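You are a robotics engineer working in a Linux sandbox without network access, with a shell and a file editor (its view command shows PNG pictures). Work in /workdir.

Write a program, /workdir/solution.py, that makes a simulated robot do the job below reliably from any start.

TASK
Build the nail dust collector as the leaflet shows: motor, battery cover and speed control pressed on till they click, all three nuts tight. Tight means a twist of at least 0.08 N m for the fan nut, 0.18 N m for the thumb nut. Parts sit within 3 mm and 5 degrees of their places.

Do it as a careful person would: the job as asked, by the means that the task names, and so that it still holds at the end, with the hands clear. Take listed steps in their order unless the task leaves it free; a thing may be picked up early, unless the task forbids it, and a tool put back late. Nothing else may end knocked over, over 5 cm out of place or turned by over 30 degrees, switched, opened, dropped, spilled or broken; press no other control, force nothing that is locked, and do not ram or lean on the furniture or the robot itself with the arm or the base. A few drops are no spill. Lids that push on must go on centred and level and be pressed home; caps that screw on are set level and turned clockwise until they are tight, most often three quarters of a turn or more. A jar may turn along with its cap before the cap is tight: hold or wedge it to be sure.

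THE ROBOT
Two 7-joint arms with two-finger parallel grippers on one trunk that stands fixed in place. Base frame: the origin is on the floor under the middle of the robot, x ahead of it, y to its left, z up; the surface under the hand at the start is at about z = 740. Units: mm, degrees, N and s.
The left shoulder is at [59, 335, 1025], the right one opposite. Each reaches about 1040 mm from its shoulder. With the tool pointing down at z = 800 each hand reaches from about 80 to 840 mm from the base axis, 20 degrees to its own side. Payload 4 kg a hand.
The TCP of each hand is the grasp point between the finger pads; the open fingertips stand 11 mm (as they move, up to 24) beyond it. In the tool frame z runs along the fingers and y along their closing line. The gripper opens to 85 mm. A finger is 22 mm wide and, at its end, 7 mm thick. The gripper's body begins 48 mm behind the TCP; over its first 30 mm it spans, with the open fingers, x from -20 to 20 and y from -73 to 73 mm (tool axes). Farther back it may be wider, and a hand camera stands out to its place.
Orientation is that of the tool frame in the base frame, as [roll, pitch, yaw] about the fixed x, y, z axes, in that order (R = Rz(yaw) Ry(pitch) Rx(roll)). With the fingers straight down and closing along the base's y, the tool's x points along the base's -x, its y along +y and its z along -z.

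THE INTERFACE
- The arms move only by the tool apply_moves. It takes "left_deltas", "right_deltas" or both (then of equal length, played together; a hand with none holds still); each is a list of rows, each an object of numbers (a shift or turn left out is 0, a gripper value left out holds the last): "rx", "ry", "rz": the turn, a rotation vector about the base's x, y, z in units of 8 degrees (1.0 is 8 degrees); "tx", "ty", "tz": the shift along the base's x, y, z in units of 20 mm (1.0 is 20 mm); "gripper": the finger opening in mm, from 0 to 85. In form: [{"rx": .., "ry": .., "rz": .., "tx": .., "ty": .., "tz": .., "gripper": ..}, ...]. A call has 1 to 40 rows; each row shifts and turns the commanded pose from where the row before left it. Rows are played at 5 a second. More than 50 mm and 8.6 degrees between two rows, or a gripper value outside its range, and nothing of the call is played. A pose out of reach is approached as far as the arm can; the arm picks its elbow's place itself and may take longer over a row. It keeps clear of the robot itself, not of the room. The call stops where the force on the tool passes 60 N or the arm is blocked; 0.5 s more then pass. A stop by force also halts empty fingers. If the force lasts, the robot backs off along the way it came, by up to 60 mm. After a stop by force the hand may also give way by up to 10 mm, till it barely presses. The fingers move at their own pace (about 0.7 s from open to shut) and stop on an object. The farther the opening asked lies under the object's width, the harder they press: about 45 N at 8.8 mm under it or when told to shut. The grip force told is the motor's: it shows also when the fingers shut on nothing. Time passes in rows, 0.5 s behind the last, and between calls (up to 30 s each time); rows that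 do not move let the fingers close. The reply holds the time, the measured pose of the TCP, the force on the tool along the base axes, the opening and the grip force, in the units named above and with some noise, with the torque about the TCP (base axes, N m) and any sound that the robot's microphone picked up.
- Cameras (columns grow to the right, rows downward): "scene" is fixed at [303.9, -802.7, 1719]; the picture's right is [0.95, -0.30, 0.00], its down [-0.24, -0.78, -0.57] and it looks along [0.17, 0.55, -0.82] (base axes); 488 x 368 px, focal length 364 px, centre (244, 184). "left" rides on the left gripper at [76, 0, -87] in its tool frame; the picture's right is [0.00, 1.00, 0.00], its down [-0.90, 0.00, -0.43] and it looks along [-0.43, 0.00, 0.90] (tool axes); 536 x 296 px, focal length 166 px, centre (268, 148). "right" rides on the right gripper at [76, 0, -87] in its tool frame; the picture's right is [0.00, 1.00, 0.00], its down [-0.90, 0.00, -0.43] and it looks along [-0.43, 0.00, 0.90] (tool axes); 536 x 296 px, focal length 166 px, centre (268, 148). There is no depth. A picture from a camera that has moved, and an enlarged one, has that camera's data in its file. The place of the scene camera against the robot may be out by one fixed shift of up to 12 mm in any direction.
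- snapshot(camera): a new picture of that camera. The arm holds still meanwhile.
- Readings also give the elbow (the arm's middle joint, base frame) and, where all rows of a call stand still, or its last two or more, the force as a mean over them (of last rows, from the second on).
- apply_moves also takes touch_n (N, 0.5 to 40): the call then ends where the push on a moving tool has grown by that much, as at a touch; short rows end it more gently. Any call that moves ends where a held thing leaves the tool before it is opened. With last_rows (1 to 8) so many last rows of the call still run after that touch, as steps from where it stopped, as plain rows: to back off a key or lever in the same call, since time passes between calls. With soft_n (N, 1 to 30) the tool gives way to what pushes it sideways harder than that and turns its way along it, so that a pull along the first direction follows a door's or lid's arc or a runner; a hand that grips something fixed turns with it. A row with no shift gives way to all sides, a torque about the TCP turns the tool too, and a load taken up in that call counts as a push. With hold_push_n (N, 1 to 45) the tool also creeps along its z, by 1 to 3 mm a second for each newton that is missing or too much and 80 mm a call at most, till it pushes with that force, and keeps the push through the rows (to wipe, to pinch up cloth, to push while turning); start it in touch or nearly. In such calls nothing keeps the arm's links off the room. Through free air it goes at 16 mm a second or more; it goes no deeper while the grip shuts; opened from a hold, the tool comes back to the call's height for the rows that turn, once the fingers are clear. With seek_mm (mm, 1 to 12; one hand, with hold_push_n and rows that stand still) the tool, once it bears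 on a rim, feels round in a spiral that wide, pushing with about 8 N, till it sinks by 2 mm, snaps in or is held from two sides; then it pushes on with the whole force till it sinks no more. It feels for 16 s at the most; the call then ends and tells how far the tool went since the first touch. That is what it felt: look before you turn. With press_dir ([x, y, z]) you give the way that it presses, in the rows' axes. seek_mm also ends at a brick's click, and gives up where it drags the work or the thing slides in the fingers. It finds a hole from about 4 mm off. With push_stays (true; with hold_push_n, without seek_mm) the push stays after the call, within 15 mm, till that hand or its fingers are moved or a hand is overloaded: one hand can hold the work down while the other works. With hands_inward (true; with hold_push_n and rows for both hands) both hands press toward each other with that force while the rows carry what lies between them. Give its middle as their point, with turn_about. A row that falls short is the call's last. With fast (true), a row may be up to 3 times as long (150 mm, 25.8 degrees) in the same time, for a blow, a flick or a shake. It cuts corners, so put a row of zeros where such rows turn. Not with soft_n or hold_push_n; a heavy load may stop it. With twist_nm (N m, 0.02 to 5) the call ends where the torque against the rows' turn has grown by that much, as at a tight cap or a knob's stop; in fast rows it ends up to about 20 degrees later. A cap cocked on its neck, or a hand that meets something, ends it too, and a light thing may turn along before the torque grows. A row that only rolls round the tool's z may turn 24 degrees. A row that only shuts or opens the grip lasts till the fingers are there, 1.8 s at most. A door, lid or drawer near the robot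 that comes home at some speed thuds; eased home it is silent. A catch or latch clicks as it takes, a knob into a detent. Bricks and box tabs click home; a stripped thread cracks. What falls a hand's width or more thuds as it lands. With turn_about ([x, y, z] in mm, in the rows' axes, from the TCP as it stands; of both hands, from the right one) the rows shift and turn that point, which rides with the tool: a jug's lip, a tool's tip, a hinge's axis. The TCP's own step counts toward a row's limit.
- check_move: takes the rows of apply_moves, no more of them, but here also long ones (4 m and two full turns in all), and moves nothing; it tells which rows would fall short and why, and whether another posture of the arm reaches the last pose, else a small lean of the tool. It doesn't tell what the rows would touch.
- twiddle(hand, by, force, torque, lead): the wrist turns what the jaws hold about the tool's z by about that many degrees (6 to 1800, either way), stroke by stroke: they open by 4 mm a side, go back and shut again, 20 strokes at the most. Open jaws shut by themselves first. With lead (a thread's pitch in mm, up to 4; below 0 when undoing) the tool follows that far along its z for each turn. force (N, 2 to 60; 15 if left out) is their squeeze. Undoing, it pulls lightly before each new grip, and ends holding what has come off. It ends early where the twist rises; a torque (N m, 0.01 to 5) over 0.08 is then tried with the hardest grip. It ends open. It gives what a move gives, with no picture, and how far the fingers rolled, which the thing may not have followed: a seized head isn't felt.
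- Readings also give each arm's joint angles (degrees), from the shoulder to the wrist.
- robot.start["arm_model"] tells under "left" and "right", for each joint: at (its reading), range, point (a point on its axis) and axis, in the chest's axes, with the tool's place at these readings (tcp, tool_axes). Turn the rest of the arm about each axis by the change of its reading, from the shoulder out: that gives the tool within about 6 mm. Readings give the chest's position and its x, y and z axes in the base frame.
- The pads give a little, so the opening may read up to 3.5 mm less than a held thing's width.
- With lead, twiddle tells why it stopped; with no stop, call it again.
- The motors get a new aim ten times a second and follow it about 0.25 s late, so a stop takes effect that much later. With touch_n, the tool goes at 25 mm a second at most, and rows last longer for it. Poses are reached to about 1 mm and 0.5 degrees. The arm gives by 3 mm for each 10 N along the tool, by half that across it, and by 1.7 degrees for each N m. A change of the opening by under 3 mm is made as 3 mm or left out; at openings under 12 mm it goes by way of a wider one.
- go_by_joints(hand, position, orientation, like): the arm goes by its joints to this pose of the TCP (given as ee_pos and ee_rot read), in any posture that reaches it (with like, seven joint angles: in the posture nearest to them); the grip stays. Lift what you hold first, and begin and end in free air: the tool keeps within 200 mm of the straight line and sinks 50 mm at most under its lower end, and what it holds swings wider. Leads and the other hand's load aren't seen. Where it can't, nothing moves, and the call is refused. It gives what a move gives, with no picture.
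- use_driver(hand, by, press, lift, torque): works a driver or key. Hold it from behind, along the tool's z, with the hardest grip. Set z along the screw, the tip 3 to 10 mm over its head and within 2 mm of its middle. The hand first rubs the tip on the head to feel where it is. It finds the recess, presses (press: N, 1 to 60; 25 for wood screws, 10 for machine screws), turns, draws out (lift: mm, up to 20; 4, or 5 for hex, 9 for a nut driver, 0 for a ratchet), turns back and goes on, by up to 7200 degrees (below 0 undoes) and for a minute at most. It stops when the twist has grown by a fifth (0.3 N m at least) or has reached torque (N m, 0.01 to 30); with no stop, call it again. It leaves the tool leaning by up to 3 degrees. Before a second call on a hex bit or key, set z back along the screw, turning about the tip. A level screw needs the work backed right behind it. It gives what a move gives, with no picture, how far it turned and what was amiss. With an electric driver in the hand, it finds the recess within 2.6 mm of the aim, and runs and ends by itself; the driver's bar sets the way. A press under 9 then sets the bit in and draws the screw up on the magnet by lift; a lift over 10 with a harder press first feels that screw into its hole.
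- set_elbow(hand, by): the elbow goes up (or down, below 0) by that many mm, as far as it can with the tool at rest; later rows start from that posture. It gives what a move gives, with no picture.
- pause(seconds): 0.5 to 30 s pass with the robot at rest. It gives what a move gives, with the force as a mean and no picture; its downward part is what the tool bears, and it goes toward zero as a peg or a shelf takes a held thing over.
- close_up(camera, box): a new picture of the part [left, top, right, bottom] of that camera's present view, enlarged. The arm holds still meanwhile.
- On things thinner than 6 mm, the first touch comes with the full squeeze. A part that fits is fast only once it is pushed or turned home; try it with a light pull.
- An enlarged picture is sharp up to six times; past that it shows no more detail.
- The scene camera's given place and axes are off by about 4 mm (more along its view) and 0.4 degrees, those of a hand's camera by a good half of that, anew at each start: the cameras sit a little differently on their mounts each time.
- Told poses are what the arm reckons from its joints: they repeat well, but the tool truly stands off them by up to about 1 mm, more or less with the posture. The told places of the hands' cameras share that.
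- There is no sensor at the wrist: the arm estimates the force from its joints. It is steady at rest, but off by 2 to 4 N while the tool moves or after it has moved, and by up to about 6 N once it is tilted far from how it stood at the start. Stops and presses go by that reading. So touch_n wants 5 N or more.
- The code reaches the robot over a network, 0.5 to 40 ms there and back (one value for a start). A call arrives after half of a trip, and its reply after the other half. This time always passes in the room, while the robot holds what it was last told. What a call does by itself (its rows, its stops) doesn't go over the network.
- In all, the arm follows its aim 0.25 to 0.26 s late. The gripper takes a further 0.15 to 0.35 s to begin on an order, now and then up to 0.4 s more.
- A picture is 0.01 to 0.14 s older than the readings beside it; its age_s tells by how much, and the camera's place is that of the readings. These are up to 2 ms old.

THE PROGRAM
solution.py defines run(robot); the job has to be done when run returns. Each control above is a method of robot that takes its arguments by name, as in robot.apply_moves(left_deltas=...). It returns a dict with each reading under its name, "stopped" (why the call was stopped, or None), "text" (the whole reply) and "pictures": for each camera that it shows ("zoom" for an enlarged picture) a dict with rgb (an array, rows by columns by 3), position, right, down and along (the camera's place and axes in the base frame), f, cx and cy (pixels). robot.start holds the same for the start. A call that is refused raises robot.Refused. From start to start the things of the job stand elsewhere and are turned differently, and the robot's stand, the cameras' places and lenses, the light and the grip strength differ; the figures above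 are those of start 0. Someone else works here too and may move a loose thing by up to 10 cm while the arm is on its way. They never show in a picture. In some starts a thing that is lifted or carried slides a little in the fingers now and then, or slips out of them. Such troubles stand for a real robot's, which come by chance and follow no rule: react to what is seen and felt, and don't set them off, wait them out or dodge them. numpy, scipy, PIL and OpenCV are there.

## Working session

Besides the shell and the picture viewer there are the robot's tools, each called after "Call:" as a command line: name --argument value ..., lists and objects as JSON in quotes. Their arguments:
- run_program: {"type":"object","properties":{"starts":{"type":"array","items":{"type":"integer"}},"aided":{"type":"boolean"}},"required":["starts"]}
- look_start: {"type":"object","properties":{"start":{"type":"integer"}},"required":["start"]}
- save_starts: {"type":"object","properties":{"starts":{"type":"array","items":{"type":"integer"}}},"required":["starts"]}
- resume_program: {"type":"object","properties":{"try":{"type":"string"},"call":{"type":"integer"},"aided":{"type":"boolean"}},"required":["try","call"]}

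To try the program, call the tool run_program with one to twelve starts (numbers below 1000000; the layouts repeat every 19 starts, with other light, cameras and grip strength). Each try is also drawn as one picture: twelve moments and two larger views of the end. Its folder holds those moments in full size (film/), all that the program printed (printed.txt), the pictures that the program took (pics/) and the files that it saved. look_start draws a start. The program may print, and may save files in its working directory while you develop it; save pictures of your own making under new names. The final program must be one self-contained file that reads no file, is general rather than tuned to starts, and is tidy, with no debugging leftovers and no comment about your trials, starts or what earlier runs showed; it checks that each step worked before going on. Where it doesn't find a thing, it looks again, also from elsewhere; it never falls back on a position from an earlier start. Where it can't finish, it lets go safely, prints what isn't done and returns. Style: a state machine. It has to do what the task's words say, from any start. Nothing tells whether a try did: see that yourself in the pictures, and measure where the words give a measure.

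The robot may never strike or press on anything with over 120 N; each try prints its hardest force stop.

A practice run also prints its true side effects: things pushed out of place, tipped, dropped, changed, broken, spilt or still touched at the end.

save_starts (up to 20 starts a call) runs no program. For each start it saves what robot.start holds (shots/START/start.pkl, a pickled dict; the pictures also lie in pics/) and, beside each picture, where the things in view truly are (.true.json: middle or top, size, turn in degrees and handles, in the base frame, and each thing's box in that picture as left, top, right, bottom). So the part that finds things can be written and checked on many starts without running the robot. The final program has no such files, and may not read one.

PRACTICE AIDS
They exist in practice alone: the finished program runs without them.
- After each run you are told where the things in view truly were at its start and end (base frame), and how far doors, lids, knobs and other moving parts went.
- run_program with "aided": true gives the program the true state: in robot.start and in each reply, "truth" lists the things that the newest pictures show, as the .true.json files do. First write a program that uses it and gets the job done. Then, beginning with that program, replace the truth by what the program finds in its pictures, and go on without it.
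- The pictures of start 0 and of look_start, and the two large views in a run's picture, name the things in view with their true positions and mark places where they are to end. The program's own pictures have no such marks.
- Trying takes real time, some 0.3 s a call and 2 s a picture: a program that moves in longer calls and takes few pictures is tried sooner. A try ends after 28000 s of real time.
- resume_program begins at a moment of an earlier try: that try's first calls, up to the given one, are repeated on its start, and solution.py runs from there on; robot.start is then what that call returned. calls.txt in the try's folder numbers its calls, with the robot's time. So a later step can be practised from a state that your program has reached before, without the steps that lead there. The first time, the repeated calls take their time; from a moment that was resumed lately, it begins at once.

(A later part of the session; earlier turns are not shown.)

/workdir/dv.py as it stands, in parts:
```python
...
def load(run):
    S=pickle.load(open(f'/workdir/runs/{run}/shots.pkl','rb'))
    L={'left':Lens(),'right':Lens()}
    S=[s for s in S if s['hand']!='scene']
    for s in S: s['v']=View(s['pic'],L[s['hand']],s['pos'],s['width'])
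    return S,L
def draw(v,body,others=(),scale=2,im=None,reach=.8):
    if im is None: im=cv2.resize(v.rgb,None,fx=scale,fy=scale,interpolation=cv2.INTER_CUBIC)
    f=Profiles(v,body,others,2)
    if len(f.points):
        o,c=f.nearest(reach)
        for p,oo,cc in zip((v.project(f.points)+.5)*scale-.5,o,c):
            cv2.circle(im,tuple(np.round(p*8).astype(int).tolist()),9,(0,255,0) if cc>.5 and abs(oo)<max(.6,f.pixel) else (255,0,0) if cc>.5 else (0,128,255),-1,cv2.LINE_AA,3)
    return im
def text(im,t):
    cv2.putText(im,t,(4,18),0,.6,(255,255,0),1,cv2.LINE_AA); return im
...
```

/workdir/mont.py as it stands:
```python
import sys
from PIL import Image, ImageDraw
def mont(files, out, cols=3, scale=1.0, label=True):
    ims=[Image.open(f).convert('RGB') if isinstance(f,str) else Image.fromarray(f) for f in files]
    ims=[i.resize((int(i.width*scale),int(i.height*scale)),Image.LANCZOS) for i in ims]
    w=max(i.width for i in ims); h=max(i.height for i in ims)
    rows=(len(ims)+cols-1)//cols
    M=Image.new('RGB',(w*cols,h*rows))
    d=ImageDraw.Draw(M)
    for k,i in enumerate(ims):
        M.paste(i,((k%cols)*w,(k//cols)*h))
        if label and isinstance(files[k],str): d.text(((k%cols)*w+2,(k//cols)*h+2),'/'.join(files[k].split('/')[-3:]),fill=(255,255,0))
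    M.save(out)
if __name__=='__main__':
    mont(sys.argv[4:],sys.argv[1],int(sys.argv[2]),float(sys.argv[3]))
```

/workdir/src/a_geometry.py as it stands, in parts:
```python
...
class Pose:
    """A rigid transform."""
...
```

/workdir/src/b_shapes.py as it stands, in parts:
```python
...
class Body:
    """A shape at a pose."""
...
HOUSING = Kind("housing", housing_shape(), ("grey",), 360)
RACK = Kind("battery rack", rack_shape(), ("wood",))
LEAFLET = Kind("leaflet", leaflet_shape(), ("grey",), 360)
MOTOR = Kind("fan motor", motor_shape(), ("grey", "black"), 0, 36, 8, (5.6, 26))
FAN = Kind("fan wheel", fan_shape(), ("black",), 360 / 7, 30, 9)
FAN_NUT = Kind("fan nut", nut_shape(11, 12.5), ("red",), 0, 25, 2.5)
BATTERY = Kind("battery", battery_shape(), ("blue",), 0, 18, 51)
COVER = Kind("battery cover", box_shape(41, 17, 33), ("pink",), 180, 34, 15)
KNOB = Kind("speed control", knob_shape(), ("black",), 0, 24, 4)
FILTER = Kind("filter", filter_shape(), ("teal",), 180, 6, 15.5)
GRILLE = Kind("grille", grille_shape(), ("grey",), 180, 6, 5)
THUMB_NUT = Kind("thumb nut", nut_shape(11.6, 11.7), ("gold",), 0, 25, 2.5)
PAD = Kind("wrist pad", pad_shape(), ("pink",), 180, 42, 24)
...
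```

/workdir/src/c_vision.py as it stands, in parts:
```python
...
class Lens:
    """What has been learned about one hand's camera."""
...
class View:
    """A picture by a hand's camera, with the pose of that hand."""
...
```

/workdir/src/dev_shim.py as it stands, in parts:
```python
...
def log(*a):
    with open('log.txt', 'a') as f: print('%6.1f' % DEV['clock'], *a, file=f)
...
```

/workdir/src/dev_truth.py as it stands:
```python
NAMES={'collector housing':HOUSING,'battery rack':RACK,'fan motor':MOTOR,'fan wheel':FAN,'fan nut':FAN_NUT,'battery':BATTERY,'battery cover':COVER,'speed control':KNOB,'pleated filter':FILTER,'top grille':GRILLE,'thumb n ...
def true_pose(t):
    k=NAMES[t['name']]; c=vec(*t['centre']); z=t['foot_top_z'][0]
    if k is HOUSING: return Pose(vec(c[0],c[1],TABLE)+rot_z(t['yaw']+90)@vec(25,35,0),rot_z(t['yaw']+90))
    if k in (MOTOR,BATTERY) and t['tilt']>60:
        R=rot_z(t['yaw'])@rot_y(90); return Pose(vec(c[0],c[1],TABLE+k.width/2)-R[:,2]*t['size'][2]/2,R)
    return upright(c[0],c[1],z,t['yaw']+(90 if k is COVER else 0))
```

Call:
run_program --starts '[0,3,4,5,9,13,14,17]' --aided true

```text
start 0: the program ran to its end; ended at 262 s after 172 calls; force stops 0; side effects: none; picture: runs/022_start0/film.png
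truly, at the start (base frame, mm): fan wheel middle [488.0, 206.0, 748.0], turned -99.0 degrees; battery middle [667.0, -493.0, 772.0], turned -144.0 degrees; battery middle [727.0, -327.0, 772.0], turned 129.0 degrees; battery middle [706.0, -245.0, 772.0], turned -23.0 degrees; pleated filter middle [440.0, -329.0, 752.0], turned -86.0 degrees; pleated filter middle [546.0, -444.0, 752.0], turned -82.0 degrees; top grille middle [686.0, 168.0, 748.0], turned -127.0 degrees; wrist pad middle [447.0, -537.0, 755.0], turned -171.0 degrees; fan motor middle [722.0, -36.0, 758.0], turned -83.0 degrees; fan nut middle [401.0, 95.0, 746.0], turned 82.0 degrees; battery cover middle [661.0, -658.0, 756.0], turned 134.0 degrees; speed control middle [369.0, -189.0, 748.0], turned -146.0 degrees; thumb nut middle [510.0, 10.0, 746.0], turned 77.0 degrees; thumb nut middle [432.0, -92.0, 746.0], turned 42.0 degrees; collector housing middle [565.0, -151.0, 788.0], turned -90.0 degrees; battery rack middle [655.0, -360.0, 751.0], turned -90.0 degrees
truly, at the end (base frame, mm): fan wheel middle [488.0, 206.0, 748.0], turned -99.0 degrees; battery middle [667.0, -493.0, 772.0], turned -144.0 degrees; battery middle [727.0, -327.0, 772.0], turned 129.0 degrees; battery middle [706.0, -245.0, 772.0], turned -23.0 degrees; pleated filter middle [440.0, -329.0, 752.0], turned -86.0 degrees; pleated filter middle [546.0, -444.0, 752.0], turned -82.0 degrees; top grille middle [686.0, 168.0, 748.0], turned -127.0 degrees; wrist pad middle [447.0, -537.0, 755.0], turned -171.0 degrees; fan motor middle [554.0, 70.0, 758.0], turned 67.0 degrees; fan nut middle [401.0, 95.0, 746.0], turned 82.0 degrees; battery cover middle [661.0, -658.0, 756.0], turned 134.0 degrees; speed control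 middle [369.0, -189.0, 748.0], turned -146.0 degrees; thumb nut middle [510.0, 10.0, 746.0], turned 77.0 degrees; thumb nut middle [432.0, -92.0, 746.0], turned 42.0 degrees; battery rack middle [655.0, -360.0, 751.0], turned -90.0 degrees
grasp: the fan motor was not where it had been seen
grasp: the fan motor was not where it had been seen
grasp: the fan motor was not where it had been seen
grasp: the fan motor was not where it had been seen
grasp: the fan motor was not where it had been seen
grasp: the fan motor was not where it had been seen
grasp: the fan motor was not where it had been seen
grasp: the fan motor was not where it had been seen
Not done: fan motor, fan wheel, fan nut, battery, battery, battery, battery cover, speed control, filter, filter, grille, thumb nut, thumb nut, wrist pad (the fan motor was not where it had been seen).

start 3: the program ran to its end; ended at 325 s after 173 calls; force stops 0; side effects: none; picture: runs/022_start3/film.png
truly, at the start (base frame, mm): fan wheel middle [376.0, 383.0, 748.0], turned -32.0 degrees; battery middle [379.0, -35.0, 772.0], turned 166.0 degrees; battery middle [679.0, 99.0, 772.0], turned -27.0 degrees; battery middle [637.0, -139.0, 772.0], turned -168.0 degrees; pleated filter middle [366.0, -208.0, 752.0], turned 84.0 degrees; pleated filter middle [445.0, -334.0, 752.0], turned -97.0 degrees; top grille middle [588.0, 277.0, 748.0], turned -70.0 degrees; wrist pad middle [575.0, -515.0, 755.0], turned 17.0 degrees; fan motor middle [325.0, -54.0, 758.0], turned -31.0 degrees; fan nut middle [323.0, -121.0, 746.0], turned 65.0 degrees; battery cover middle [625.0, -391.0, 756.0], turned -46.0 degrees; speed control middle [367.0, 28.0, 748.0], turned -46.0 degrees; thumb nut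 middle [273.0, -116.0, 746.0], turned -99.0 degrees; thumb nut middle [399.0, 157.0, 746.0], turned 69.0 degrees; collector housing middle [515.0, -1.0, 788.0], turned -90.0 degrees; battery rack middle [628.0, -209.0, 751.0], turned -88.0 degrees
truly, at the end (base frame, mm): fan wheel middle [376.0, 383.0, 748.0], turned -32.0 degrees; battery middle [379.0, -35.0, 772.0], turned 166.0 degrees; battery middle [679.0, 99.0, 772.0], turned -27.0 degrees; battery middle [637.0, -139.0, 772.0], turned -168.0 degrees; pleated filter middle [366.0, -208.0, 752.0], turned 84.0 degrees; pleated filter middle [445.0, -334.0, 752.0], turned -97.0 degrees; top grille middle [588.0, 277.0, 748.0], turned -70.0 degrees; wrist pad middle [575.0, -515.0, 755.0], turned 17.0 degrees; fan motor middle [354.0, 230.0, 758.0], turned -121.0 degrees; fan nut middle [323.0, -121.0, 746.0], turned 65.0 degrees; battery cover middle [625.0, -391.0, 756.0], turned -46.0 degrees; speed control middle [367.0, 28.0, 748.0], turned -46.0 degrees; thumb nut middle [273.0, -116.0, 746.0], turned -99.0 degrees; thumb nut middle [399.0, 157.0, 746.0], turned 69.0 degrees
grasp: the fan motor was not where it had been seen
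grasp: the fan motor was not where it had been seen
grasp: the fan motor was not where it had been seen
grasp: the fan motor was not where it had been seen
grasp: the fan motor was not where it had been seen
grasp: the fan motor was not where it had been seen
grasp: the fan motor was not where it had been seen
grasp: the fan motor was not where it had been seen
Not done: fan motor, fan wheel, fan nut, battery, battery, battery, battery cover, speed control, filter, filter, grille, thumb nut, thumb nut, wrist pad (the fan motor was not where it had been seen).

start 4: the program ran to its end; ended at 370 s after 200 calls; force stops 0; side effects: none; picture: runs/022_start4/film.png
truly, at the start (base frame, mm): fan wheel middle [457.0, 165.0, 748.0], turned 153.0 degrees; battery middle [680.0, -474.0, 772.0], turned 121.0 degrees; battery middle [479.0, -270.0, 772.0], turned -107.0 degrees; battery middle [741.0, -112.0, 772.0], turned -154.0 degrees; pleated filter middle [596.0, -451.0, 752.0], turned 172.0 degrees; pleated filter middle [460.0, -484.0, 752.0], turned 179.0 degrees; top grille middle [664.0, 182.0, 748.0], turned 4.0 degrees; wrist pad middle [602.0, -623.0, 755.0], turned 66.0 degrees; fan motor middle [771.0, -52.0, 758.0], turned -109.0 degrees; fan nut middle [468.0, -70.0, 746.0], turned 109.0 degrees; battery cover middle [764.0, -503.0, 756.0], turned 89.0 degrees; speed control middle [424.0, -273.0, 748.0], turned -47.0 degrees; thumb nut middle [631.0, -345.0, 746.0], turned -101.0 degrees; thumb nut middle [418.0, -82.0, 746.0], turned -175.0 degrees; collector housing middle [615.0, -151.0, 788.0], turned -90.0 degrees; battery rack middle [705.0, -360.0, 751.0], turned -90.0 degrees
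truly, at the end (base frame, mm): fan wheel middle [457.0, 165.0, 748.0], turned 153.0 degrees; battery middle [680.0, -474.0, 772.0], turned 121.0 degrees; battery middle [479.0, -270.0, 772.0], turned -107.0 degrees; battery middle [741.0, -112.0, 772.0], turned -154.0 degrees; pleated filter middle [596.0, -451.0, 752.0], turned 172.0 degrees; pleated filter middle [460.0, -484.0, 752.0], turned 179.0 degrees; top grille middle [664.0, 182.0, 748.0], turned 4.0 degrees; wrist pad middle [602.0, -623.0, 755.0], turned 66.0 degrees; fan motor middle [506.0, 58.0, 758.0], turned 71.0 degrees; fan nut middle [468.0, -70.0, 746.0], turned 109.0 degrees; battery cover middle [764.0, -503.0, 756.0], turned 89.0 degrees; speed control middle [424.0, -273.0, 748.0], turned -47.0 degrees; thumb nut middle [631.0, -345.0, 746.0], turned -101.0 degrees; thumb nut middle [418.0, -82.0, 746.0], turned -175.0 degrees
grasp: the fan motor was not where it had been seen
grasp: the fan motor was not where it had been seen
grasp: the fan motor was not where it had been seen
grasp: the fan motor was not where it had been seen
grasp: the fan motor was not where it had been seen
grasp: the fan motor was not where it had been seen
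grasp: the fan motor was not where it had been seen
grasp: the fan motor was not where it had been seen
Not done: fan motor, fan wheel, fan nut, battery, battery, battery, battery cover, speed control, filter, filter, grille, thumb nut, thumb nut, wrist pad (the fan motor was not where it had been seen).

start 5: the program ran to its end; ended at 259 s after 174 calls; force stops 0; side effects: none; picture: runs/022_start5/film.png
truly, at the start (base frame, mm): fan wheel middle [502.0, 266.0, 748.0], turned -104.0 degrees; battery middle [899.0, -394.0, 772.0], turned 5.0 degrees; battery middle [422.0, -340.0, 772.0], turned -178.0 degrees; battery middle [754.0, -142.0, 772.0], turned 30.0 degrees; pleated filter middle [536.0, -355.0, 752.0], turned -98.0 degrees; pleated filter middle [555.0, -461.0, 752.0], turned -88.0 degrees; top grille middle [688.0, 143.0, 748.0], turned -111.0 degrees; wrist pad middle [563.0, -541.0, 755.0], turned 2.0 degrees; fan motor middle [768.0, -81.0, 758.0], turned 59.0 degrees; fan nut middle [478.0, -122.0, 746.0], turned 3.0 degrees; battery cover middle [608.0, -625.0, 756.0], turned 88.0 degrees; speed control middle [465.0, -188.0, 748.0], turned -24.0 degrees; thumb nut middle [430.0, 40.0, 746.0], turned -64.0 degrees; thumb nut middle [427.0, -401.0, 746.0], turned -140.0 degrees; collector housing middle [615.0, -151.0, 788.0], turned -90.0 degrees
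truly, at the end (base frame, mm): fan wheel middle [502.0, 266.0, 748.0], turned -104.0 degrees; battery middle [899.0, -394.0, 772.0], turned 5.0 degrees; battery middle [422.0, -340.0, 772.0], turned -178.0 degrees; battery middle [754.0, -142.0, 772.0], turned 30.0 degrees; pleated filter middle [536.0, -355.0, 752.0], turned -98.0 degrees; pleated filter middle [555.0, -461.0, 752.0], turned -88.0 degrees; top grille middle [688.0, 143.0, 748.0], turned -111.0 degrees; wrist pad middle [563.0, -541.0, 755.0], turned 2.0 degrees; fan motor middle [526.0, 149.0, 758.0], turned -31.0 degrees; fan nut middle [478.0, -122.0, 746.0], turned 3.0 degrees; battery cover middle [608.0, -625.0, 756.0], turned 88.0 degrees; speed control middle [465.0, -188.0, 748.0], turned -24.0 degrees; thumb nut middle [430.0, 40.0, 746.0], turned -64.0 degrees; thumb nut middle [427.0, -401.0, 746.0], turned -140.0 degrees
grasp: the fan motor was not where it had been seen
grasp: the fan motor was not where it had been seen
grasp: the fan motor was not where it had been seen
grasp: the fan motor was not where it had been seen
grasp: the fan motor was not where it had been seen
grasp: the fan motor was not where it had been seen
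grasp: the fan motor was not where it had been seen
grasp: the fan motor was not where it had been seen
Not done: fan motor, fan wheel, fan nut, battery, battery, battery, battery cover, speed control, filter, filter, grille, thumb nut, thumb nut, wrist pad (the fan motor was not where it had been seen).

start 9: the program ran to its end; ended at 132 s after 74 calls; force stops 0; side effects: dc motor is still touched; picture: runs/022_start9/film.png
truly, at the start (base frame, mm): fan wheel middle [488.0, 194.0, 748.0], turned -109.0 degrees; battery middle [660.0, -295.0, 772.0], turned -110.0 degrees; battery middle [348.0, -132.0, 772.0], turned -178.0 degrees; battery middle [655.0, -338.0, 772.0], turned -37.0 degrees; pleated filter middle [431.0, -356.0, 752.0], turned -91.0 degrees; pleated filter middle [508.0, -483.0, 752.0], turned -97.0 degrees; top grille middle [674.0, 148.0, 748.0], turned 105.0 degrees; wrist pad middle [497.0, -662.0, 755.0], turned 27.0 degrees; fan motor middle [435.0, 20.0, 758.0], turned -92.0 degrees; fan nut middle [319.0, -15.0, 746.0], turned -113.0 degrees; battery cover middle [313.0, -430.0, 756.0], turned 2.0 degrees; speed control middle [317.0, -293.0, 748.0], turned -145.0 degrees; thumb nut middle [307.0, 192.0, 746.0], turned 19.0 degrees; thumb nut middle [377.0, -225.0, 746.0], turned -85.0 degrees; collector housing middle [515.0, -151.0, 788.0], turned -90.0 degrees; battery rack middle [605.0, -360.0, 751.0], turned -90.0 degrees
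truly, at the end (base frame, mm): fan wheel middle [488.0, 194.0, 748.0], turned -109.0 degrees; battery middle [660.0, -295.0, 772.0], turned -110.0 degrees; battery middle [348.0, -132.0, 772.0], turned -178.0 degrees; battery middle [655.0, -338.0, 772.0], turned -37.0 degrees; pleated filter middle [431.0, -356.0, 752.0], turned -91.0 degrees; pleated filter middle [508.0, -483.0, 752.0], turned -97.0 degrees; top grille middle [674.0, 148.0, 748.0], turned 105.0 degrees; wrist pad middle [497.0, -662.0, 755.0], turned 27.0 degrees; fan motor middle [307.0, 480.0, 986.0], turned 148.0 degrees; fan nut middle [319.0, -15.0, 746.0], turned -113.0 degrees; battery cover middle [313.0, -430.0, 756.0], turned 2.0 degrees; speed control middle [317.0, -293.0, 748.0], turned -145.0 degrees; thumb nut middle [307.0, 192.0, 746.0], turned 19.0 degrees; thumb nut middle [377.0, -225.0, 746.0], turned -85.0 degrees; battery rack middle [605.0, -360.0, 751.0], turned -90.0 degrees
carry: a move was refused: it found no way there; nothing moved
carry: a move was refused: it found no way there; nothing moved
carry: a move was refused: it found no way there; nothing moved
carry: a move was refused: it found no way there; nothing moved
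carry: a move was refused: it found no way there; nothing moved
carry: a move was refused: it found no way there; nothing moved
carry: a move was refused: it found no way there; nothing moved
carry: a move was refused: it found no way there; nothing moved
Not done: fan motor, fan wheel, fan nut, battery, battery, battery, battery cover, speed control, filter, filter, grille, thumb nut, thumb nut, wrist pad (a move was refused: it found no way there; nothing moved).

start 13: the program ran to its end; ended at 401 s after 299 calls; force stops 0; side effects: none; picture: runs/022_start13/film.png
truly, at the start (base frame, mm): fan wheel middle [390.0, 344.0, 748.0], turned 144.0 degrees; battery middle [677.0, -8.0, 772.0], turned -113.0 degrees; battery middle [550.0, -291.0, 772.0], turned 177.0 degrees; battery middle [343.0, -91.0, 772.0], turned 105.0 degrees; pleated filter middle [433.0, -259.0, 752.0], turned -86.0 degrees; pleated filter middle [440.0, -355.0, 752.0], turned -90.0 degrees; top grille middle [598.0, 330.0, 748.0], turned 34.0 degrees; wrist pad middle [469.0, -488.0, 755.0], turned -54.0 degrees; fan motor middle [582.0, 177.0, 758.0], turned -64.0 degrees; fan nut middle [316.0, 50.0, 746.0], turned -15.0 degrees; battery cover middle [641.0, -403.0, 756.0], turned 12.0 degrees; speed control middle [330.0, -32.0, 748.0], turned 134.0 degrees; collector housing middle [515.0, -51.0, 788.0], turned -90.0 degrees; battery rack middle [605.0, -260.0, 751.0], turned -90.0 degrees; dust collector leaflet middle [834.0, -41.0, 873.0], turned -93.0 degrees
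truly, at the end (base frame, mm): fan wheel middle [390.0, 344.0, 748.0], turned 144.0 degrees; battery middle [677.0, -8.0, 772.0], turned -113.0 degrees; battery middle [550.0, -291.0, 772.0], turned 177.0 degrees; battery middle [343.0, -91.0, 772.0], turned 105.0 degrees; pleated filter middle [433.0, -259.0, 752.0], turned -86.0 degrees; pleated filter middle [440.0, -355.0, 752.0], turned -90.0 degrees; top grille middle [598.0, 330.0, 748.0], turned 34.0 degrees; wrist pad middle [469.0, -488.0, 755.0], turned -54.0 degrees; fan motor middle [633.0, 103.0, 758.0], turned -139.0 degrees; fan nut middle [316.0, 50.0, 746.0], turned -15.0 degrees; battery cover middle [641.0, -403.0, 756.0], turned 12.0 degrees; speed control middle [330.0, -32.0, 748.0], turned 134.0 degrees; thumb nut middle [292.0, -326.0, 746.0], turned -79.0 degrees
grasp: the fan motor was not where it had been seen
grasp: the fan motor was not where it had been seen
grasp: the fan motor was not where it had been seen
grasp: the fan motor was not where it had been seen
grasp: the fan motor was not where it had been seen
grasp: the fan motor was not where it had been seen
grasp: the fan motor was not where it had been seen
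grasp: the fan motor was not where it had been seen
Not done: fan motor, fan wheel, fan nut, battery, battery, battery, battery cover, speed control, filter, filter, grille, thumb nut, thumb nut, wrist pad (the fan motor was not where it had been seen).

start 14: the program ran to its end; ended at 431 s after 261 calls; force stops 0; side effects: none; picture: runs/022_start14/film.png
truly, at the start (base frame, mm): fan wheel middle [542.0, 396.0, 748.0], turned 121.0 degrees; battery middle [405.0, -191.0, 772.0], turned -112.0 degrees; battery middle [440.0, -49.0, 772.0], turned 34.0 degrees; battery middle [645.0, -269.0, 772.0], turned 32.0 degrees; pleated filter middle [501.0, -205.0, 752.0], turned -87.0 degrees; pleated filter middle [530.0, -309.0, 752.0], turned -86.0 degrees; top grille middle [768.0, 336.0, 748.0], turned -129.0 degrees; wrist pad middle [580.0, -444.0, 755.0], turned -50.0 degrees; fan motor middle [416.0, 166.0, 758.0], turned 111.0 degrees; fan nut middle [774.0, -67.0, 746.0], turned 78.0 degrees; battery cover middle [797.0, -344.0, 756.0], turned -69.0 degrees; speed control middle [497.0, 168.0, 748.0], turned 117.0 degrees; thumb nut middle [617.0, 156.0, 746.0], turned -31.0 degrees; thumb nut middle [650.0, -170.0, 746.0], turned -96.0 degrees; collector housing middle [615.0, -1.0, 788.0], turned -90.0 degrees; battery rack middle [705.0, -210.0, 751.0], turned -90.0 degrees
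truly, at the end (base frame, mm): fan wheel middle [640.0, 34.0, 772.0], turned 71.0 degrees; battery middle [405.0, -191.0, 772.0], turned -112.0 degrees; battery middle [440.0, -49.0, 772.0], turned 34.0 degrees; battery middle [645.0, -269.0, 772.0], turned 32.0 degrees; pleated filter middle [501.0, -205.0, 752.0], turned -87.0 degrees; pleated filter middle [530.0, -309.0, 752.0], turned -86.0 degrees; top grille middle [768.0, 336.0, 748.0], turned -129.0 degrees; wrist pad middle [580.0, -444.0, 755.0], turned -50.0 degrees; fan motor middle [640.0, 34.0, 768.0], turned -43.0 degrees; fan nut middle [640.0, 34.0, 787.0], turned -137.0 degrees; battery cover middle [797.0, -344.0, 756.0], turned -69.0 degrees; speed control middle [497.0, 168.0, 748.0], turned 117.0 degrees; thumb nut middle [617.0, 156.0, 746.0], turned -31.0 degrees; thumb nut middle [650.0, -170.0, 746.0], turned -96.0 degrees
the fan motor is in
the fan wheel is in
grasp: the fan nut was not where it had been seen
the fan nut is in
Not done: battery, battery, battery, battery cover, speed control, filter, filter, grille, thumb nut, thumb nut, wrist pad (the fan nut was not where it had been seen).

start 17: the program ran to its end; ended at 334 s after 174 calls; force stops 0; side effects: none; picture: runs/022_start17/film.png
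truly, at the start (base frame, mm): fan wheel middle [496.0, 357.0, 748.0], turned -149.0 degrees; battery middle [643.0, -235.0, 772.0], turned -131.0 degrees; battery middle [427.0, -140.0, 772.0], turned -118.0 degrees; battery middle [797.0, 134.0, 772.0], turned -105.0 degrees; pleated filter middle [570.0, -397.0, 752.0], turned 11.0 degrees; pleated filter middle [540.0, -255.0, 752.0], turned -90.0 degrees; top grille middle [694.0, 318.0, 748.0], turned 166.0 degrees; wrist pad middle [420.0, -247.0, 755.0], turned -77.0 degrees; fan motor middle [475.0, 71.0, 758.0], turned -69.0 degrees; fan nut middle [378.0, 296.0, 746.0], turned 10.0 degrees; battery cover middle [593.0, -161.0, 756.0], turned 135.0 degrees; speed control middle [440.0, 223.0, 748.0], turned 100.0 degrees; thumb nut middle [478.0, -31.0, 746.0], turned -98.0 degrees; thumb nut middle [419.0, -17.0, 746.0], turned -152.0 degrees; collector housing middle [615.0, 49.0, 788.0], turned -90.0 degrees
truly, at the end (base frame, mm): fan wheel middle [496.0, 357.0, 748.0], turned -149.0 degrees; battery middle [643.0, -235.0, 772.0], turned -131.0 degrees; battery middle [427.0, -140.0, 772.0], turned -118.0 degrees; battery middle [797.0, 134.0, 772.0], turned -105.0 degrees; pleated filter middle [570.0, -397.0, 752.0], turned 11.0 degrees; pleated filter middle [540.0, -255.0, 752.0], turned -90.0 degrees; top grille middle [694.0, 318.0, 748.0], turned 166.0 degrees; wrist pad middle [420.0, -247.0, 755.0], turned -77.0 degrees; fan motor middle [404.0, 87.0, 758.0], turned -39.0 degrees; fan nut middle [378.0, 296.0, 746.0], turned 10.0 degrees; battery cover middle [593.0, -161.0, 756.0], turned 135.0 degrees; speed control middle [440.0, 223.0, 748.0], turned 100.0 degrees; thumb nut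 middle [478.0, -31.0, 746.0], turned -98.0 degrees; thumb nut middle [419.0, -17.0, 746.0], turned -152.0 degrees
grasp: the fan motor was not where it had been seen
grasp: the fan motor was not where it had been seen
grasp: the fan motor was not where it had been seen
grasp: the fan motor was not where it had been seen
grasp: the fan motor was not where it had been seen
grasp: the fan motor was not where it had been seen
grasp: the fan motor was not where it had been seen
grasp: the fan motor was not where it had been seen
Not done: fan motor, fan wheel, fan nut, battery, battery, battery, battery cover, speed control, filter, filter, grille, thumb nut, thumb nut, wrist pad (the fan motor was not where it had been seen).
```

```bash
cd /workdir && cat > lg.sh <<'EOF'
#!/bin/bash
# lg.sh run [from-pattern] [n]
f=/workdir/runs/$1/log.txt
if [ -n "$2" ]; then awk -v p="$2" 'f||$0~p{f=1;print}' $f | head -${3:-60}; else cat $f; fi | cut -c1-${W:-220}
EOF
chmod +x lg.sh; ./lg.sh 022_start0 "== PLAN" 62; grep -h "CALIB " runs/022*/log.txt | cut -c1-150
```

```text
  86.3 == PLAN 0 fan motor
  86.3   MOVE left fan motor to [532.7  76.9 758. ] from [719.  -14.4 758. ] lean 40 > 40 w 36 cpu 4.9
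  86.3 == APPROACH 0 fan motor
 103.1    #46 l go_by   -> [719.4 -19.5 897.4] yaw -82.8 ln 39.8 F [1.9 0.9 0.9] Mz -0.20 w 85.3/0 q[ 12  58  -3  52 -41  60  87]  
 104.2    #47 l apply 3r d(0.0 0.0 0.0 rz0)  -> [719.5 -19.4 897.5] yaw -82.8 ln 39.8 F [1.9 1.  0.9] Mz -0.21 w 85.3/0   
 104.2   STOCK ['v10'] gone [] new [] lacking [] cpu 0.0
 104.2 == GRASP 0 fan motor
 105.4    #49 l apply 3r d(0.0 0.0 -74.9 rz0) g48  -> [719.7 -19.4 822.8] yaw -83.3 ln 39.9 F [ 2.3 -0.4  1.9] Mz -0.33 w 48.3/0   
 106.5    #50 l apply 3r d(0.0 0.0 0.0 rz0)  -> [719.2 -19.4 822.4] yaw -83.3 ln 39.8 F [ 2.2 -0.5  1.9] Mz -0.20 w 48.3/0   
 106.5   FIT  fan motor v11 sup 0.71 seen 0.61 d [0.0, -0.46, 0.67] [-0.2, 0.0, 0.0] at [718.6 -15.1 758. ] yaw -83.0 | truth-fit [0.7, 0.4, 0.0] tilt 90 yaw -83.0 z [740.0, 776.0]
 107.5    #52 l apply 2r d(-0.4 -0.7 -15.0 rz0)  -> [718.8 -20.1 806.6] yaw -82.8 ln 39.8 F [ 1.7 -0.6  1.5] Mz -0.12 w 48.3/0   
 109.6    #53 l apply 8r d(0.0 0.0 -38.7 rz0) {'touch_n': 9} -> [719.1 -20.4 768.5] yaw -82.8 ln 39.8 F [1.7 0.6 2.1] Mz -0.22 w 48.3/0   
 110.9    #54 l apply 2r d(0.0 0.0 0.0 rz0) g26  -> [719.1 -20.3 768.4] yaw -82.8 ln 39.8 F [1.6 0.7 2. ] Mz -0.23 w 35.7/36   
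 112.0    #55 l apply 3r d(0.0 0.0 0.0 rz0)  -> [719.1 -20.3 768.4] yaw -82.8 ln 39.8 F [1.6 0.7 2. ] Mz -0.23 w 35.7/36   
 112.0   FIT inhand fan motor v12 sup 0.79 seen 0.50 d [-0.41, 0.1, 0.78] [0.0, 1.1, 0.0] at [718.4 -15.5 757.1] yaw -77.9 | truth-fit [-0.1, -0.2, 0.6] tilt 90 yaw -106.0 z [740.0, 776.0]
 113.5    #57 l apply 4r d(0.0 0.0 38.7 rz0)  -> [719.  -20.5 807.9] yaw -82.8 ln 39.8 F [0.7 0.1 0.4] Mz -0.02 w 35.7/36   
 113.5 == CARRY 0 fan motor
 114.9    #58 l apply 4r d(0.0 0.0 89.9 rz0)  -> [719.2 -20.4 897.8] yaw -82.8 ln 39.8 F [ 2.7 -0.1  0.4] Mz -0.12 w 35.7/36   
 120.6    #59 l go_by   -> [537.   74.7 897. ] yaw -23.1 ln 40.1 F [ 1.2  1.5 -1.7] Mz -0.17 w 35.7/36 q[ 30  26   0 124 -30 -10  24]  
 120.6 == SET_DOWN 0 fan motor
 121.7    #60 l apply 3r d(0.0 0.0 -58.6 rz0)  -> [537.3  75.2 838.2] yaw -23.1 ln 40.1 F [ 0.8  0.2 -2.5] Mz 0.13 w 35.7/36   
 123.0    #61 l apply 4r d(0.0 0.0 -55.0 rz0)  -> [538.1  74.9 782.8] yaw -23.1 ln 40.1 F [ 0.1  0.2 -0.7] Mz 0.30 w 35.7/36   
 124.1    #62 l apply 3r d(0.0 0.0 0.0 rz0)  -> [538.   74.7 783.3] yaw -23.1 ln 40.1 F [ 0.1  0.2 -0.7] Mz 0.31 w 35.7/36   
 124.1   FIT inhand fan motor v13 sup 0.74 seen 0.48 d [0.43, 0.28, -0.34] [-0.0, -0.4, -0.0] at [533.2  76.7 773. ] yaw 156.9 | truth-fit [-0.0, -0.2, 0.1] tilt 90 yaw 152.0 z [755.0, 791.0]
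 124.9    #64 l apply 1r d(-0.5 0.2 0.1 rz0)  -> [536.8  75.3 783.2] yaw -23.1 ln 40.1 F [ 0.8  0.2 -0.9] Mz 0.02 w 35.7/36   
 125.6    #65 l apply 1r d(0.7 -0.4 0.2 rz0)  -> [538.2  74.1 784.2] yaw -22.8 ln 39.7 F [ 0.2 -0.8 -0.8] Mz 0.08 w 35.7/36   
 128.4    #66 l apply 11r d(-0.3 0.2 -20.3 rz-0) {'touch_n': 6} -> [538.3  74.5 768.3] yaw -22.8 ln 40.1 F [ 0.8 -0.3  0.4] Mz 0.11 w 35.7/36  STOP:stopped in row 11 (left hand): the force on the tool changed by as muc 
 129.1    #67 l apply 1r d(0.0 0.0 -0.0 rz0)  -> [538.3  74.5 768.3] yaw -22.8 ln 40.2 F [ 1.  -0.3  0.2] Mz 0.11 w 35.7/36   
 130.4    #68 l apply 2r d(0.0 0.0 0.0 rz0) g48  -> [538.2  74.5 768.2] yaw -22.8 ln 40.2 F [ 0.9 -0.2 -0.1] Mz 0.11 w 48.3/0   
 132.1    #69 l apply 6r d(-0.1 0.1 70.1 rz-0)  -> [537.4  74.4 838.5] yaw -22.9 ln 40.1 F [ 1.1  1.5 -2.7] Mz -0.07 w 48.3/0   
 132.1 == PLAN 0 fan motor
 132.1   MOVE left fan motor to [582.7  51.9 740. ] from [532.7  76.9 758. ] lean 25 > 65 w 36 cpu 4.2
 132.1 == APPROACH 0 fan motor
 137.4    #70 l apply 3r d(0.0 0.0 58.6 rz0)  -> [537.6  74.5 897. ] yaw -22.8 ln 40.1 F [ 1.9  0.6 -0.6] Mz -0.09 w 48.3/0   
 144.1    #71 l go_by   -> [553.7  67.2 896.9] yaw -23.3 ln 24.8 F [ 2.6 -1.9 -0.3] Mz -0.14 w 48.3/0 q[ 27  63   1  33  -2 108  -4]  
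 145.2    #72 l apply 3r d(0.0 0.0 0.0 rz0)  -> [553.9  68.4 896.7] yaw -23.3 ln 24.8 F [ 2.5 -1.8 -0.2] Mz -0.11 w 48.3/0   
 145.2   STOCK ['v14'] gone [('fan motor', array([532.7,  76.9, 758. ]))] new [('fan motor', array([545.8,  49.6, 758. ]), 90)] lacking [] cpu 0.0
 145.2 == PLAN 0 fan motor
 145.2   MOVE left fan motor to [582.7  51.9 740. ] from [545.8  49.6 758. ] lean 40 > 50 w 36 cpu 2.6
 145.2 == APPROACH 0 fan motor
 151.2    #74 l go_by   -> [556.5  74.6 897.2] yaw 67.1 ln 39.9 F [ 2.6 -0.9  1.7] Mz -0.36 w 48.3/0 q[  7  48   0  74 -40  75 -57]  
 152.4    #75 l apply 3r d(0.0 0.0 0.0 rz0)  -> [556.2  74.2 896.9] yaw 67.0 ln 39.9 F [ 2.6 -0.9  1.7] Mz -0.36 w 48.3/0   
 152.4   STOCK ['v15'] gone [] new [] lacking [] cpu 0.1
 152.4 == GRASP 0 fan motor
 153.6    #77 l apply 3r d(0.0 0.0 -74.9 rz0) g48  -> [556.7  74.  822.1] yaw 67.0 ln 40.1 F [ 1.7 -2.2  1.5] Mz -0.42 w 48.3/0   
 154.7    #78 l apply 3r d(0.0 0.0 0.0 rz0)  -> [556.6  74.2 822.2] yaw 67.0 ln 39.9 F [ 1.8 -1.9  1.3] Mz -0.47 w 48.3/0   
 154.7   FIT  fan motor v16 sup 0.26 seen 0.86 d [0.0, 1.69, -5.29] [-0.2, 0.0, 0.0] at [542.2  45.4 758. ] yaw 67.0 | truth-fit [3.5, 4.8, 0.0] tilt 90 yaw 67.0 z [738.0, 778.0]
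 154.7 !! TROUBLE Trouble the fan motor was not where it had been seen
 154.7 == RECOVER 0 fan motor
 155.9    #80 l apply 3r d(0.0 0.0 74.9 rz0)  -> [556.3  74.  897.3] yaw 67.1 ln 39.8 F [2.1 0.  2. ] Mz -0.30 w 48.3/0   
 155.9 == SURVEY 0 fan motor
 159.0    #81 l go_by   -> [ 498.9   74.4 1070.4] yaw 0.1 ln 10.9 F [ 1.7  0.5 -1. ] Mz -0.05 w 48.3/0 q[ 34  20   0  78   7  73 -35]  
 160.1    #82 l apply 3r d(0.0 0.0 0.0 rz0)  -> [ 498.9   74.  1070.3] yaw 0.2 ln 10.9 F [ 1.9  0.4 -1.1] Mz -0.03 w 48.3/0   
 160.1   STOCK ['v17'] gone [] new [('fan motor', array([545.5,  50.2, 758. ]), 90)] lacking [] cpu 0.0
 160.1 == PLAN 0 fan motor
 160.1   MOVE left fan motor to [582.7  51.9 740. ] from [545.5  50.2 758. ] lean 40 > 50 w 36 cpu 2.4
 160.1 == APPROACH 0 fan motor
 165.7    #87 l go_by   -> [555.8  74.4 897. ] yaw 67.1 ln 39.9 F [ 1.6 -0.7  2.4] Mz -0.20 w 48.3/0 q[  7  48   0  75 -40  74 -57]  
 166.8    #88 l apply 3r d(0.0 0.0 0.0 rz0)  -> [555.7  74.2 897.2] yaw 67.0 ln 39.8 F [ 1.6 -0.8  2.4] Mz -0.20 w 48.3/0   
 166.8   STOCK ['v18'] gone [] new [] lacking [] cpu 0.0
 166.8 == GRASP 0 fan motor
 168.0    #90 l apply 3r d(0.0 0.0 -74.9 rz0) g48  -> [555.5  74.6 822.4] yaw 66.9 ln 40.0 F [ 2.6 -1.5  1.8] Mz -0.41 w 48.3/0   
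  58.4   CALIB sup 0.81 [ 589.4 -116.9  740. ] yaw 0.04 mount [0.54, 0.91, -0.35] [0.19, -0.14, -0.08]
  86.3   CALIB sup 0.79 [ 589.8 -116.3  740. ] yaw 0.14 mount [0.72, -1.19, -2.05] [-0.13, 0.11, 0.13]
  58.9   CALIB sup 0.79 [539.9 -16.  740. ] yaw 0.21 mount [-0.35, 0.78, -0.11] [-0.14, -0.09, -0.04]
  86.9   CALIB sup 0.73 [540.6 -15.  740. ] yaw 0.15 mount [0.41, -0.46, -3.44] [0.02, -0.13, -0.09]
  59.2   CALIB sup 0.80 [641.   34.4 740. ] yaw 0.01 mount [1.56, 0.43, -1.41] [0.09, 0.13, 0.05]
  87.3   CALIB sup 0.77 [639.8  34.1 740. ] yaw -0.07 mount [-0.77, -0.64, -2.59] [-0.02, -0.14, -0.05]
  57.3   CALIB sup 0.79 [640.1  84.1 740. ] yaw -0.01 mount [1.27, -1.78, 2.01] [0.25, -0.01, -0.04]
  85.4   CALIB sup 0.84 [640.2  83.6 740. ] yaw -0.10 mount [-0.69, 1.6, -0.34] [-0.24, 0.01, 0.02]
  58.8   CALIB sup 0.72 [540.2  34.2 740. ] yaw -0.03 mount [0.74, 0.5, -1.77] [0.1, -0.0, -0.01]
  86.5   CALIB sup 0.80 [540.1  34.5 740. ] yaw 0.07 mount [0.34, -2.37, -1.26] [0.07, -0.02, 0.0]
  58.3   CALIB sup 0.77 [ 639.8 -116.8  740. ] yaw -0.08 mount [-0.93, 1.21, 3.38] [0.13, -0.05, -0.01]
  86.3   CALIB sup 0.77 [ 640.4 -115.   740. ] yaw -0.07 mount [-0.84, 1.44, -0.4] [-0.11, 0.12, 0.19]
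  59.3   CALIB sup 0.81 [ 639.8 -116.2  740. ] yaw -0.15 mount [0.07, -0.6, 1.8] [0.12, 0.23, 0.11]
  87.2   CALIB sup 0.76 [ 641.  -116.3  740. ] yaw -0.21 mount [2.72, -1.44, 4.02] [0.4, -0.25, 0.11]
  59.1   CALIB sup 0.68 [ 539.5 -115.7  740. ] yaw 0.23 mount [-1.92, -1.54, -3.67] [0.57, -0.18, -0.06]
  87.0   CALIB sup 0.81 [ 540.6 -115.9  740. ] yaw -0.02 mount [-0.21, -0.45, -3.19] [-0.08, -0.12, -0.06]
```

```bash
cd /workdir && ./lg.sh 022_start9 "== GRASP" 24; grep -h "FIT  fan motor" runs/022_start{3,4,5,13,17}/log.txt | awk '!s[$6 $7]++' | cut -c1-200 | head -24
```

```text
 100.3 == GRASP 0 fan motor
 101.5    #49 l apply 3r d(0.0 0.0 -67.1 rz0) g48  -> [431.2  21.4 830.1] yaw -85.2 ln 29.0 F [ 0.6  2.8 -0.9] Mz 0.08 w 48.4/0   
 102.6    #50 l apply 3r d(0.0 0.0 0.0 rz0)  -> [431.1  21.6 830. ] yaw -85.2 ln 29.0 F [ 0.6  2.7 -0.9] Mz 0.05 w 48.4/0   
 102.6   FIT  fan motor v11 sup 0.73 seen 0.86 d [0.0, -0.62, 0.61] [-0.5, 0.0, 0.0] at [435.6  42.3 758. ] yaw -92.0 | truth-fit [-0.0, -0.8, 0.0] tilt 90 yaw -92.0 z [740.0, 776.0]
 103.6    #52 l apply 2r d(-0.5 -0.6 -15.0 rz1)  -> [431.   21.4 814.6] yaw -84.7 ln 29.0 F [-0.1  1.3  0.2] Mz -0.05 w 48.4/0   
 105.9    #53 l apply 9r d(0.0 0.0 -41.5 rz0) {'touch_n': 9} -> [430.8  20.7 773. ] yaw -84.7 ln 29.0 F [ 0.3 -1.   0.2] Mz -0.03 w 48.4/0   
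 107.2    #54 l apply 2r d(0.0 0.0 0.0 rz0) g26  -> [430.9  20.6 773.3] yaw -84.7 ln 29.0 F [ 0.6 -0.9  0.7] Mz -0.03 w 35.6/31   
 108.4    #55 l apply 3r d(0.0 0.0 0.0 rz0)  -> [430.9  20.6 773.3] yaw -84.7 ln 29.0 F [ 0.6 -0.9  0.8] Mz -0.02 w 35.6/32   
 108.4   FIT inhand fan motor v12 sup 0.33 seen 0.71 d [0.2, -0.04, -1.34] [0.0, 2.8, -0.0] at [435.5  40.8 758.1] yaw -93.6 | truth-fit [0.3, 0.7, -1.1] tilt 90 yaw -12.0 z [740.0, 776.0]
 109.8    #57 l apply 4r d(0.0 0.0 41.5 rz0)  -> [431.   21.1 814.7] yaw -84.7 ln 29.0 F [1.2 0.7 0.4] Mz -0.04 w 35.6/31   
 109.8 == CARRY 0 fan motor
 111.1    #58 l apply 4r d(0.0 0.0 84.1 rz0)  -> [430.3  21.4 899.9] yaw -84.7 ln 29.0 F [ 0.   1.5 -2.3] Mz -0.03 w 35.6/31   
 111.1    #59 go_by_joints REFUSED it found no way there; nothing moved
 111.1 !! TROUBLE Trouble a move was refused: it found no way there; nothing moved
 111.1 == RECOVER 0 fan motor
 113.2    #60 l apply 8r d(0.0 0.0 40.0 rz0) {'touch_n': 10} -> [430.7  21.3 939.3] yaw -84.7 ln 29.0 F [ 0.7  0.1 -0.3] Mz -0.17 w 35.6/31   
 113.2 == CARRY 0 fan motor
 113.2    #61 go_by_joints REFUSED it found no way there; nothing moved
 113.2 !! TROUBLE Trouble a move was refused: it found no way there; nothing moved
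 113.2 == RECOVER 0 fan motor
 115.5    #62 l apply 8r d(0.0 0.0 40.0 rz0) {'touch_n': 10} -> [430.8  21.2 979.3] yaw -84.7 ln 29.0 F [ 0.8  1.  -0.7] Mz 0.12 w 35.6/31   
 115.5 == CARRY 0 fan motor
 115.5    #63 go_by_joints REFUSED it found no way there; nothing moved
 115.5 !! TROUBLE Trouble a move was refused: it found no way there; nothing moved
 102.8   FIT  fan motor v11 sup 0.79 seen 0.88 d [0.0, 0.9, 0.12] [0.1, 0.0, -0.0] at [306.2 -42.7 758. ] yaw -31.0 | truth-fit [0.4, -0.2, 0.0] tilt 90 yaw -31.0 z [740.0, 776.0]
 151.5   FIT  fan motor v16 sup 0.30 seen 0.84 d [0.0, 0.36, 4.4] [1.4, -0.0, -0.0] at [361.8 245.  758. ] yaw -121.0 | truth-fit [3.8, 3.1, 0.0] tilt 90 yaw -121.0 z [738.0, 778.0]
 174.6   FIT  fan motor v19 sup 0.27 seen 0.82 d [0.0, -1.68, 5.17] [1.0, -0.0, -0.0] at [361.7 245.3 758. ] yaw -121.0 | truth-fit [3.7, 3.0, 0.0] tilt 90 yaw -121.0 z [738.0, 778.0]
 197.8   FIT  fan motor v22 sup 0.24 seen 0.84 d [0.0, -1.65, 3.04] [-1.0, -0.0, -0.0] at [362.5 248.2 758. ] yaw -121.0 | truth-fit [2.2, 0.4, 0.0] tilt 90 yaw -121.0 z [738.0, 778.0]
 221.0   FIT  fan motor v25 sup 0.28 seen 0.82 d [-0.0, -2.19, 5.27] [-0.2, -0.0, -0.0] at [361.  245.4 758. ] yaw -121.0 | truth-fit [4.0, 3.1, 0.0] tilt 90 yaw -121.0 z [738.0, 778.0]
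 313.7   FIT  fan motor v37 sup 0.32 seen 0.83 d [0.0, 0.32, 5.22] [2.1, 0.0, 0.0] at [361.9 245.1 758. ] yaw -121.0 | truth-fit [3.8, 2.9, 0.0] tilt 90 yaw -121.0 z [738.0, 778.0]
 104.0   FIT  fan motor v12 sup 0.64 seen 0.56 d [0.0, -1.02, -2.87] [-0.1, 0.0, -0.0] at [778.9 -29.5 758. ] yaw -109.0 | truth-fit [-0.9, -2.1, 0.0] tilt 90 yaw -109.0 z [740.0, 776.0]
 154.1   FIT  fan motor v17 sup 0.21 seen 0.84 d [0.0, 0.14, 5.06] [3.6, -0.0, 0.0] at [500.8  42.9 758. ] yaw 71.0 | truth-fit [-3.0, -4.8, 0.0] tilt 90 yaw 71.0 z [738.0, 778.0]
 196.9   FIT  fan motor v24 sup 0.14 seen 0.86 d [0.0, -2.32, -4.73] [-0.0, 0.0, 0.0] at [498.6  31.8 758. ] yaw 71.0 | truth-fit [0.4, 5.8, 0.0] tilt 90 yaw 71.0 z [738.0, 778.0]
 224.4   FIT  fan motor v27 sup 0.20 seen 0.84 d [0.0, -5.29, 4.15] [-4.9, -0.0, -0.0] at [504.   39.3 758. ] yaw 71.0 | truth-fit [-3.2, -2.1, 0.0] tilt 90 yaw 71.0 z [738.0, 778.0]
 307.4   FIT  fan motor v36 sup 0.19 seen 0.84 d [0.0, -3.16, 2.9] [-4.9, 0.0, 0.0] at [504.   39.4 758. ] yaw 71.0 | truth-fit [-3.2, -2.3, 0.0] tilt 90 yaw 71.0 z [738.0, 778.0]
 335.6   FIT  fan motor v39 sup 0.23 seen 0.84 d [0.0, -4.46, 3.98] [-5.3, 0.0, -0.0] at [504.   39.5 758. ] yaw 71.0 | truth-fit [-3.1, -2.4, 0.0] tilt 90 yaw 71.0 z [738.0, 778.0]
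 107.2   FIT  fan motor v11 sup 0.70 seen 0.32 d [0.0, -0.09, -0.25] [0.2, -0.0, -0.0] at [ 756.2 -100.5  758. ] yaw 59.0 | truth-fit [0.7, 1.1, 0.0] tilt 90 yaw 59.0 z [740.0, 776.0]
 166.7   FIT  fan motor v19 sup 0.22 seen 0.86 d [0.0, -0.14, 2.65] [2.6, -0.0, 0.0] at [508.4 160.2 758. ] yaw -31.0 | truth-fit [-0.3, 0.7, 0.0] tilt 90 yaw -31.0 z [738.0, 778.0]
 253.6   FIT  fan motor v37 sup 0.25 seen 0.86 d [0.0, -3.27, 3.91] [-0.9, -0.0, 0.0] at [509.5 156.9 758. ] yaw -31.0 | truth-fit [-2.1, 2.9, 0.0] tilt 90 yaw -31.0 z [738.0, 778.0]
 102.4   FIT  fan motor v11 sup 0.04 seen 0.87 d [0.0, 4.79, -6.42] [-5.7, 0.0, 0.0] at [573.8 203.9 758. ] yaw -64.0 | truth-fit [47.9, -82.6, 0.0] tilt 90 yaw -139.0 z [733.0, 783.0]
 121.3   FIT  fan motor v14 sup 0.18 seen 0.61 d [0.0, -4.19, -1.16] [5.4, -0.0, -0.0] at [647.3 121.9 758. ] yaw -139.0 | truth-fit [3.2, -6.4, 0.0] tilt 90 yaw -139.0 z [733.0, 783.0]
 209.2   FIT  fan motor v28 sup 0.26 seen 0.62 d [0.0, -3.37, -0.84] [5.1, 0.0, -0.0] at [648.8 120.4 758. ] yaw -139.0 | truth-fit [1.6, -4.8, 0.0] tilt 90 yaw -139.0 z [733.0, 783.0]
 159.2   FIT  fan motor v16 sup 0.33 seen 0.84 d [0.0, -0.03, 2.24] [-4.1, -0.0, -0.0] at [388.8  99.2 758. ] yaw -39.0 | truth-fit [-2.5, 0.1, 0.0] tilt 90 yaw -39.0 z [738.0, 778.0]
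 186.6   FIT  fan motor v19 sup 0.37 seen 0.84 d [0.0, -0.44, 2.07] [-4.4, 0.0, -0.0] at [388.4  99.  758. ] yaw -39.0 | truth-fit [-2.1, 0.2, 0.0] tilt 90 yaw -39.0 z [738.0, 778.0]
 209.1   FIT  fan motor v22 sup 0.38 seen 0.84 d [0.0, -0.09, 1.97] [-2.2, 0.0, 0.0] at [389.   99.8 758. ] yaw -39.0 | truth-fit [-2.2, 0.0, 0.0] tilt 90 yaw -39.0 z [738.0, 778.0]
 232.0   FIT  fan motor v25 sup 0.36 seen 0.84 d [0.0, -1.48, 2.37] [-5.1, 0.0, 0.0] at [387.9  98.8 758. ] yaw -39.0 | truth-fit [-1.8, 0.2, 0.0] tilt 90 yaw -39.0 z [738.0, 778.0]
 253.7   FIT  fan motor v28 sup 0.34 seen 0.84 d [0.0, 0.71, 1.29] [-2.6, 0.0, -0.0] at [388.3  99.  758. ] yaw -39.0 | truth-fit [-1.6, 0.8, 0.0] tilt 90 yaw -39.0 z [738.0, 778.0]
```

```bash
cd /workdir && cat > sh.py <<'EOF'
# sh.py cols scale run:n,n,n ...  -> v/a.png with the recorded fits drawn
from dv import *
KINDS={k.name:k for k in (HOUSING,RACK,LEAFLET,MOTOR,FAN,FAN_NUT,BATTERY,COVER,KNOB,FILTER,GRILLE,THUMB_NUT,PAD)}
def pks(path):
    out=[]
    if not os.path.exists(path): return out
    with open(path,'rb') as f:
        while True:
            try: out.append(pickle.load(f))
            except EOFError: return out
def shot(s):
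    pic=dict(s['pic']); pic['rgb']=cv2.imdecode(np.frombuffer(pic['rgb'],np.uint8),1)
    L=Lens(); L.mount=Pose(*s['mount']); L.hand=s['hand']; v=View(pic,L,s['pos'],s['width']); v.n=s['n']; v.truth=s['truth']; v.tag=s['tag']; return v
if __name__=='__main__':
    ims=[]
    for a in sys.argv[3:]:
        run,ns=a.split(':'); S=pks(f'runs/{run}/shots.pks'); F={f['n']:f for f in pks(f'runs/{run}/fits.pks')}
        for n in ns.split(','):
            raw=n.endswith('r'); n=int(n.rstrip('r')); v=shot(S[n]); f=F.get(n); sc=296/v.rgb.shape[0]
            im=cv2.resize(v.rgb,None,fx=sc,fy=sc,interpolation=cv2.INTER_AREA)
            if f and not raw: im=draw(v,Body(KINDS[f['kind']].shape,Pose(*f['out'])),[Body(KINDS[k].shape,Pose(p,R)) for k,p,R in f['others']],sc,im)
            ims.append(text(im,'%s v%d %s %s'%(run[4:],n,v.tag,'%.2f'%f['support'] if f else '')))
    mont(ims,'v/a.png',int(sys.argv[1]),float(sys.argv[2]))
EOF
python3 sh.py 3 0.7 022_start0:11,12,13,14,16 022_start13:10,11,14 022_start9:12
```

```text
(no output)
```

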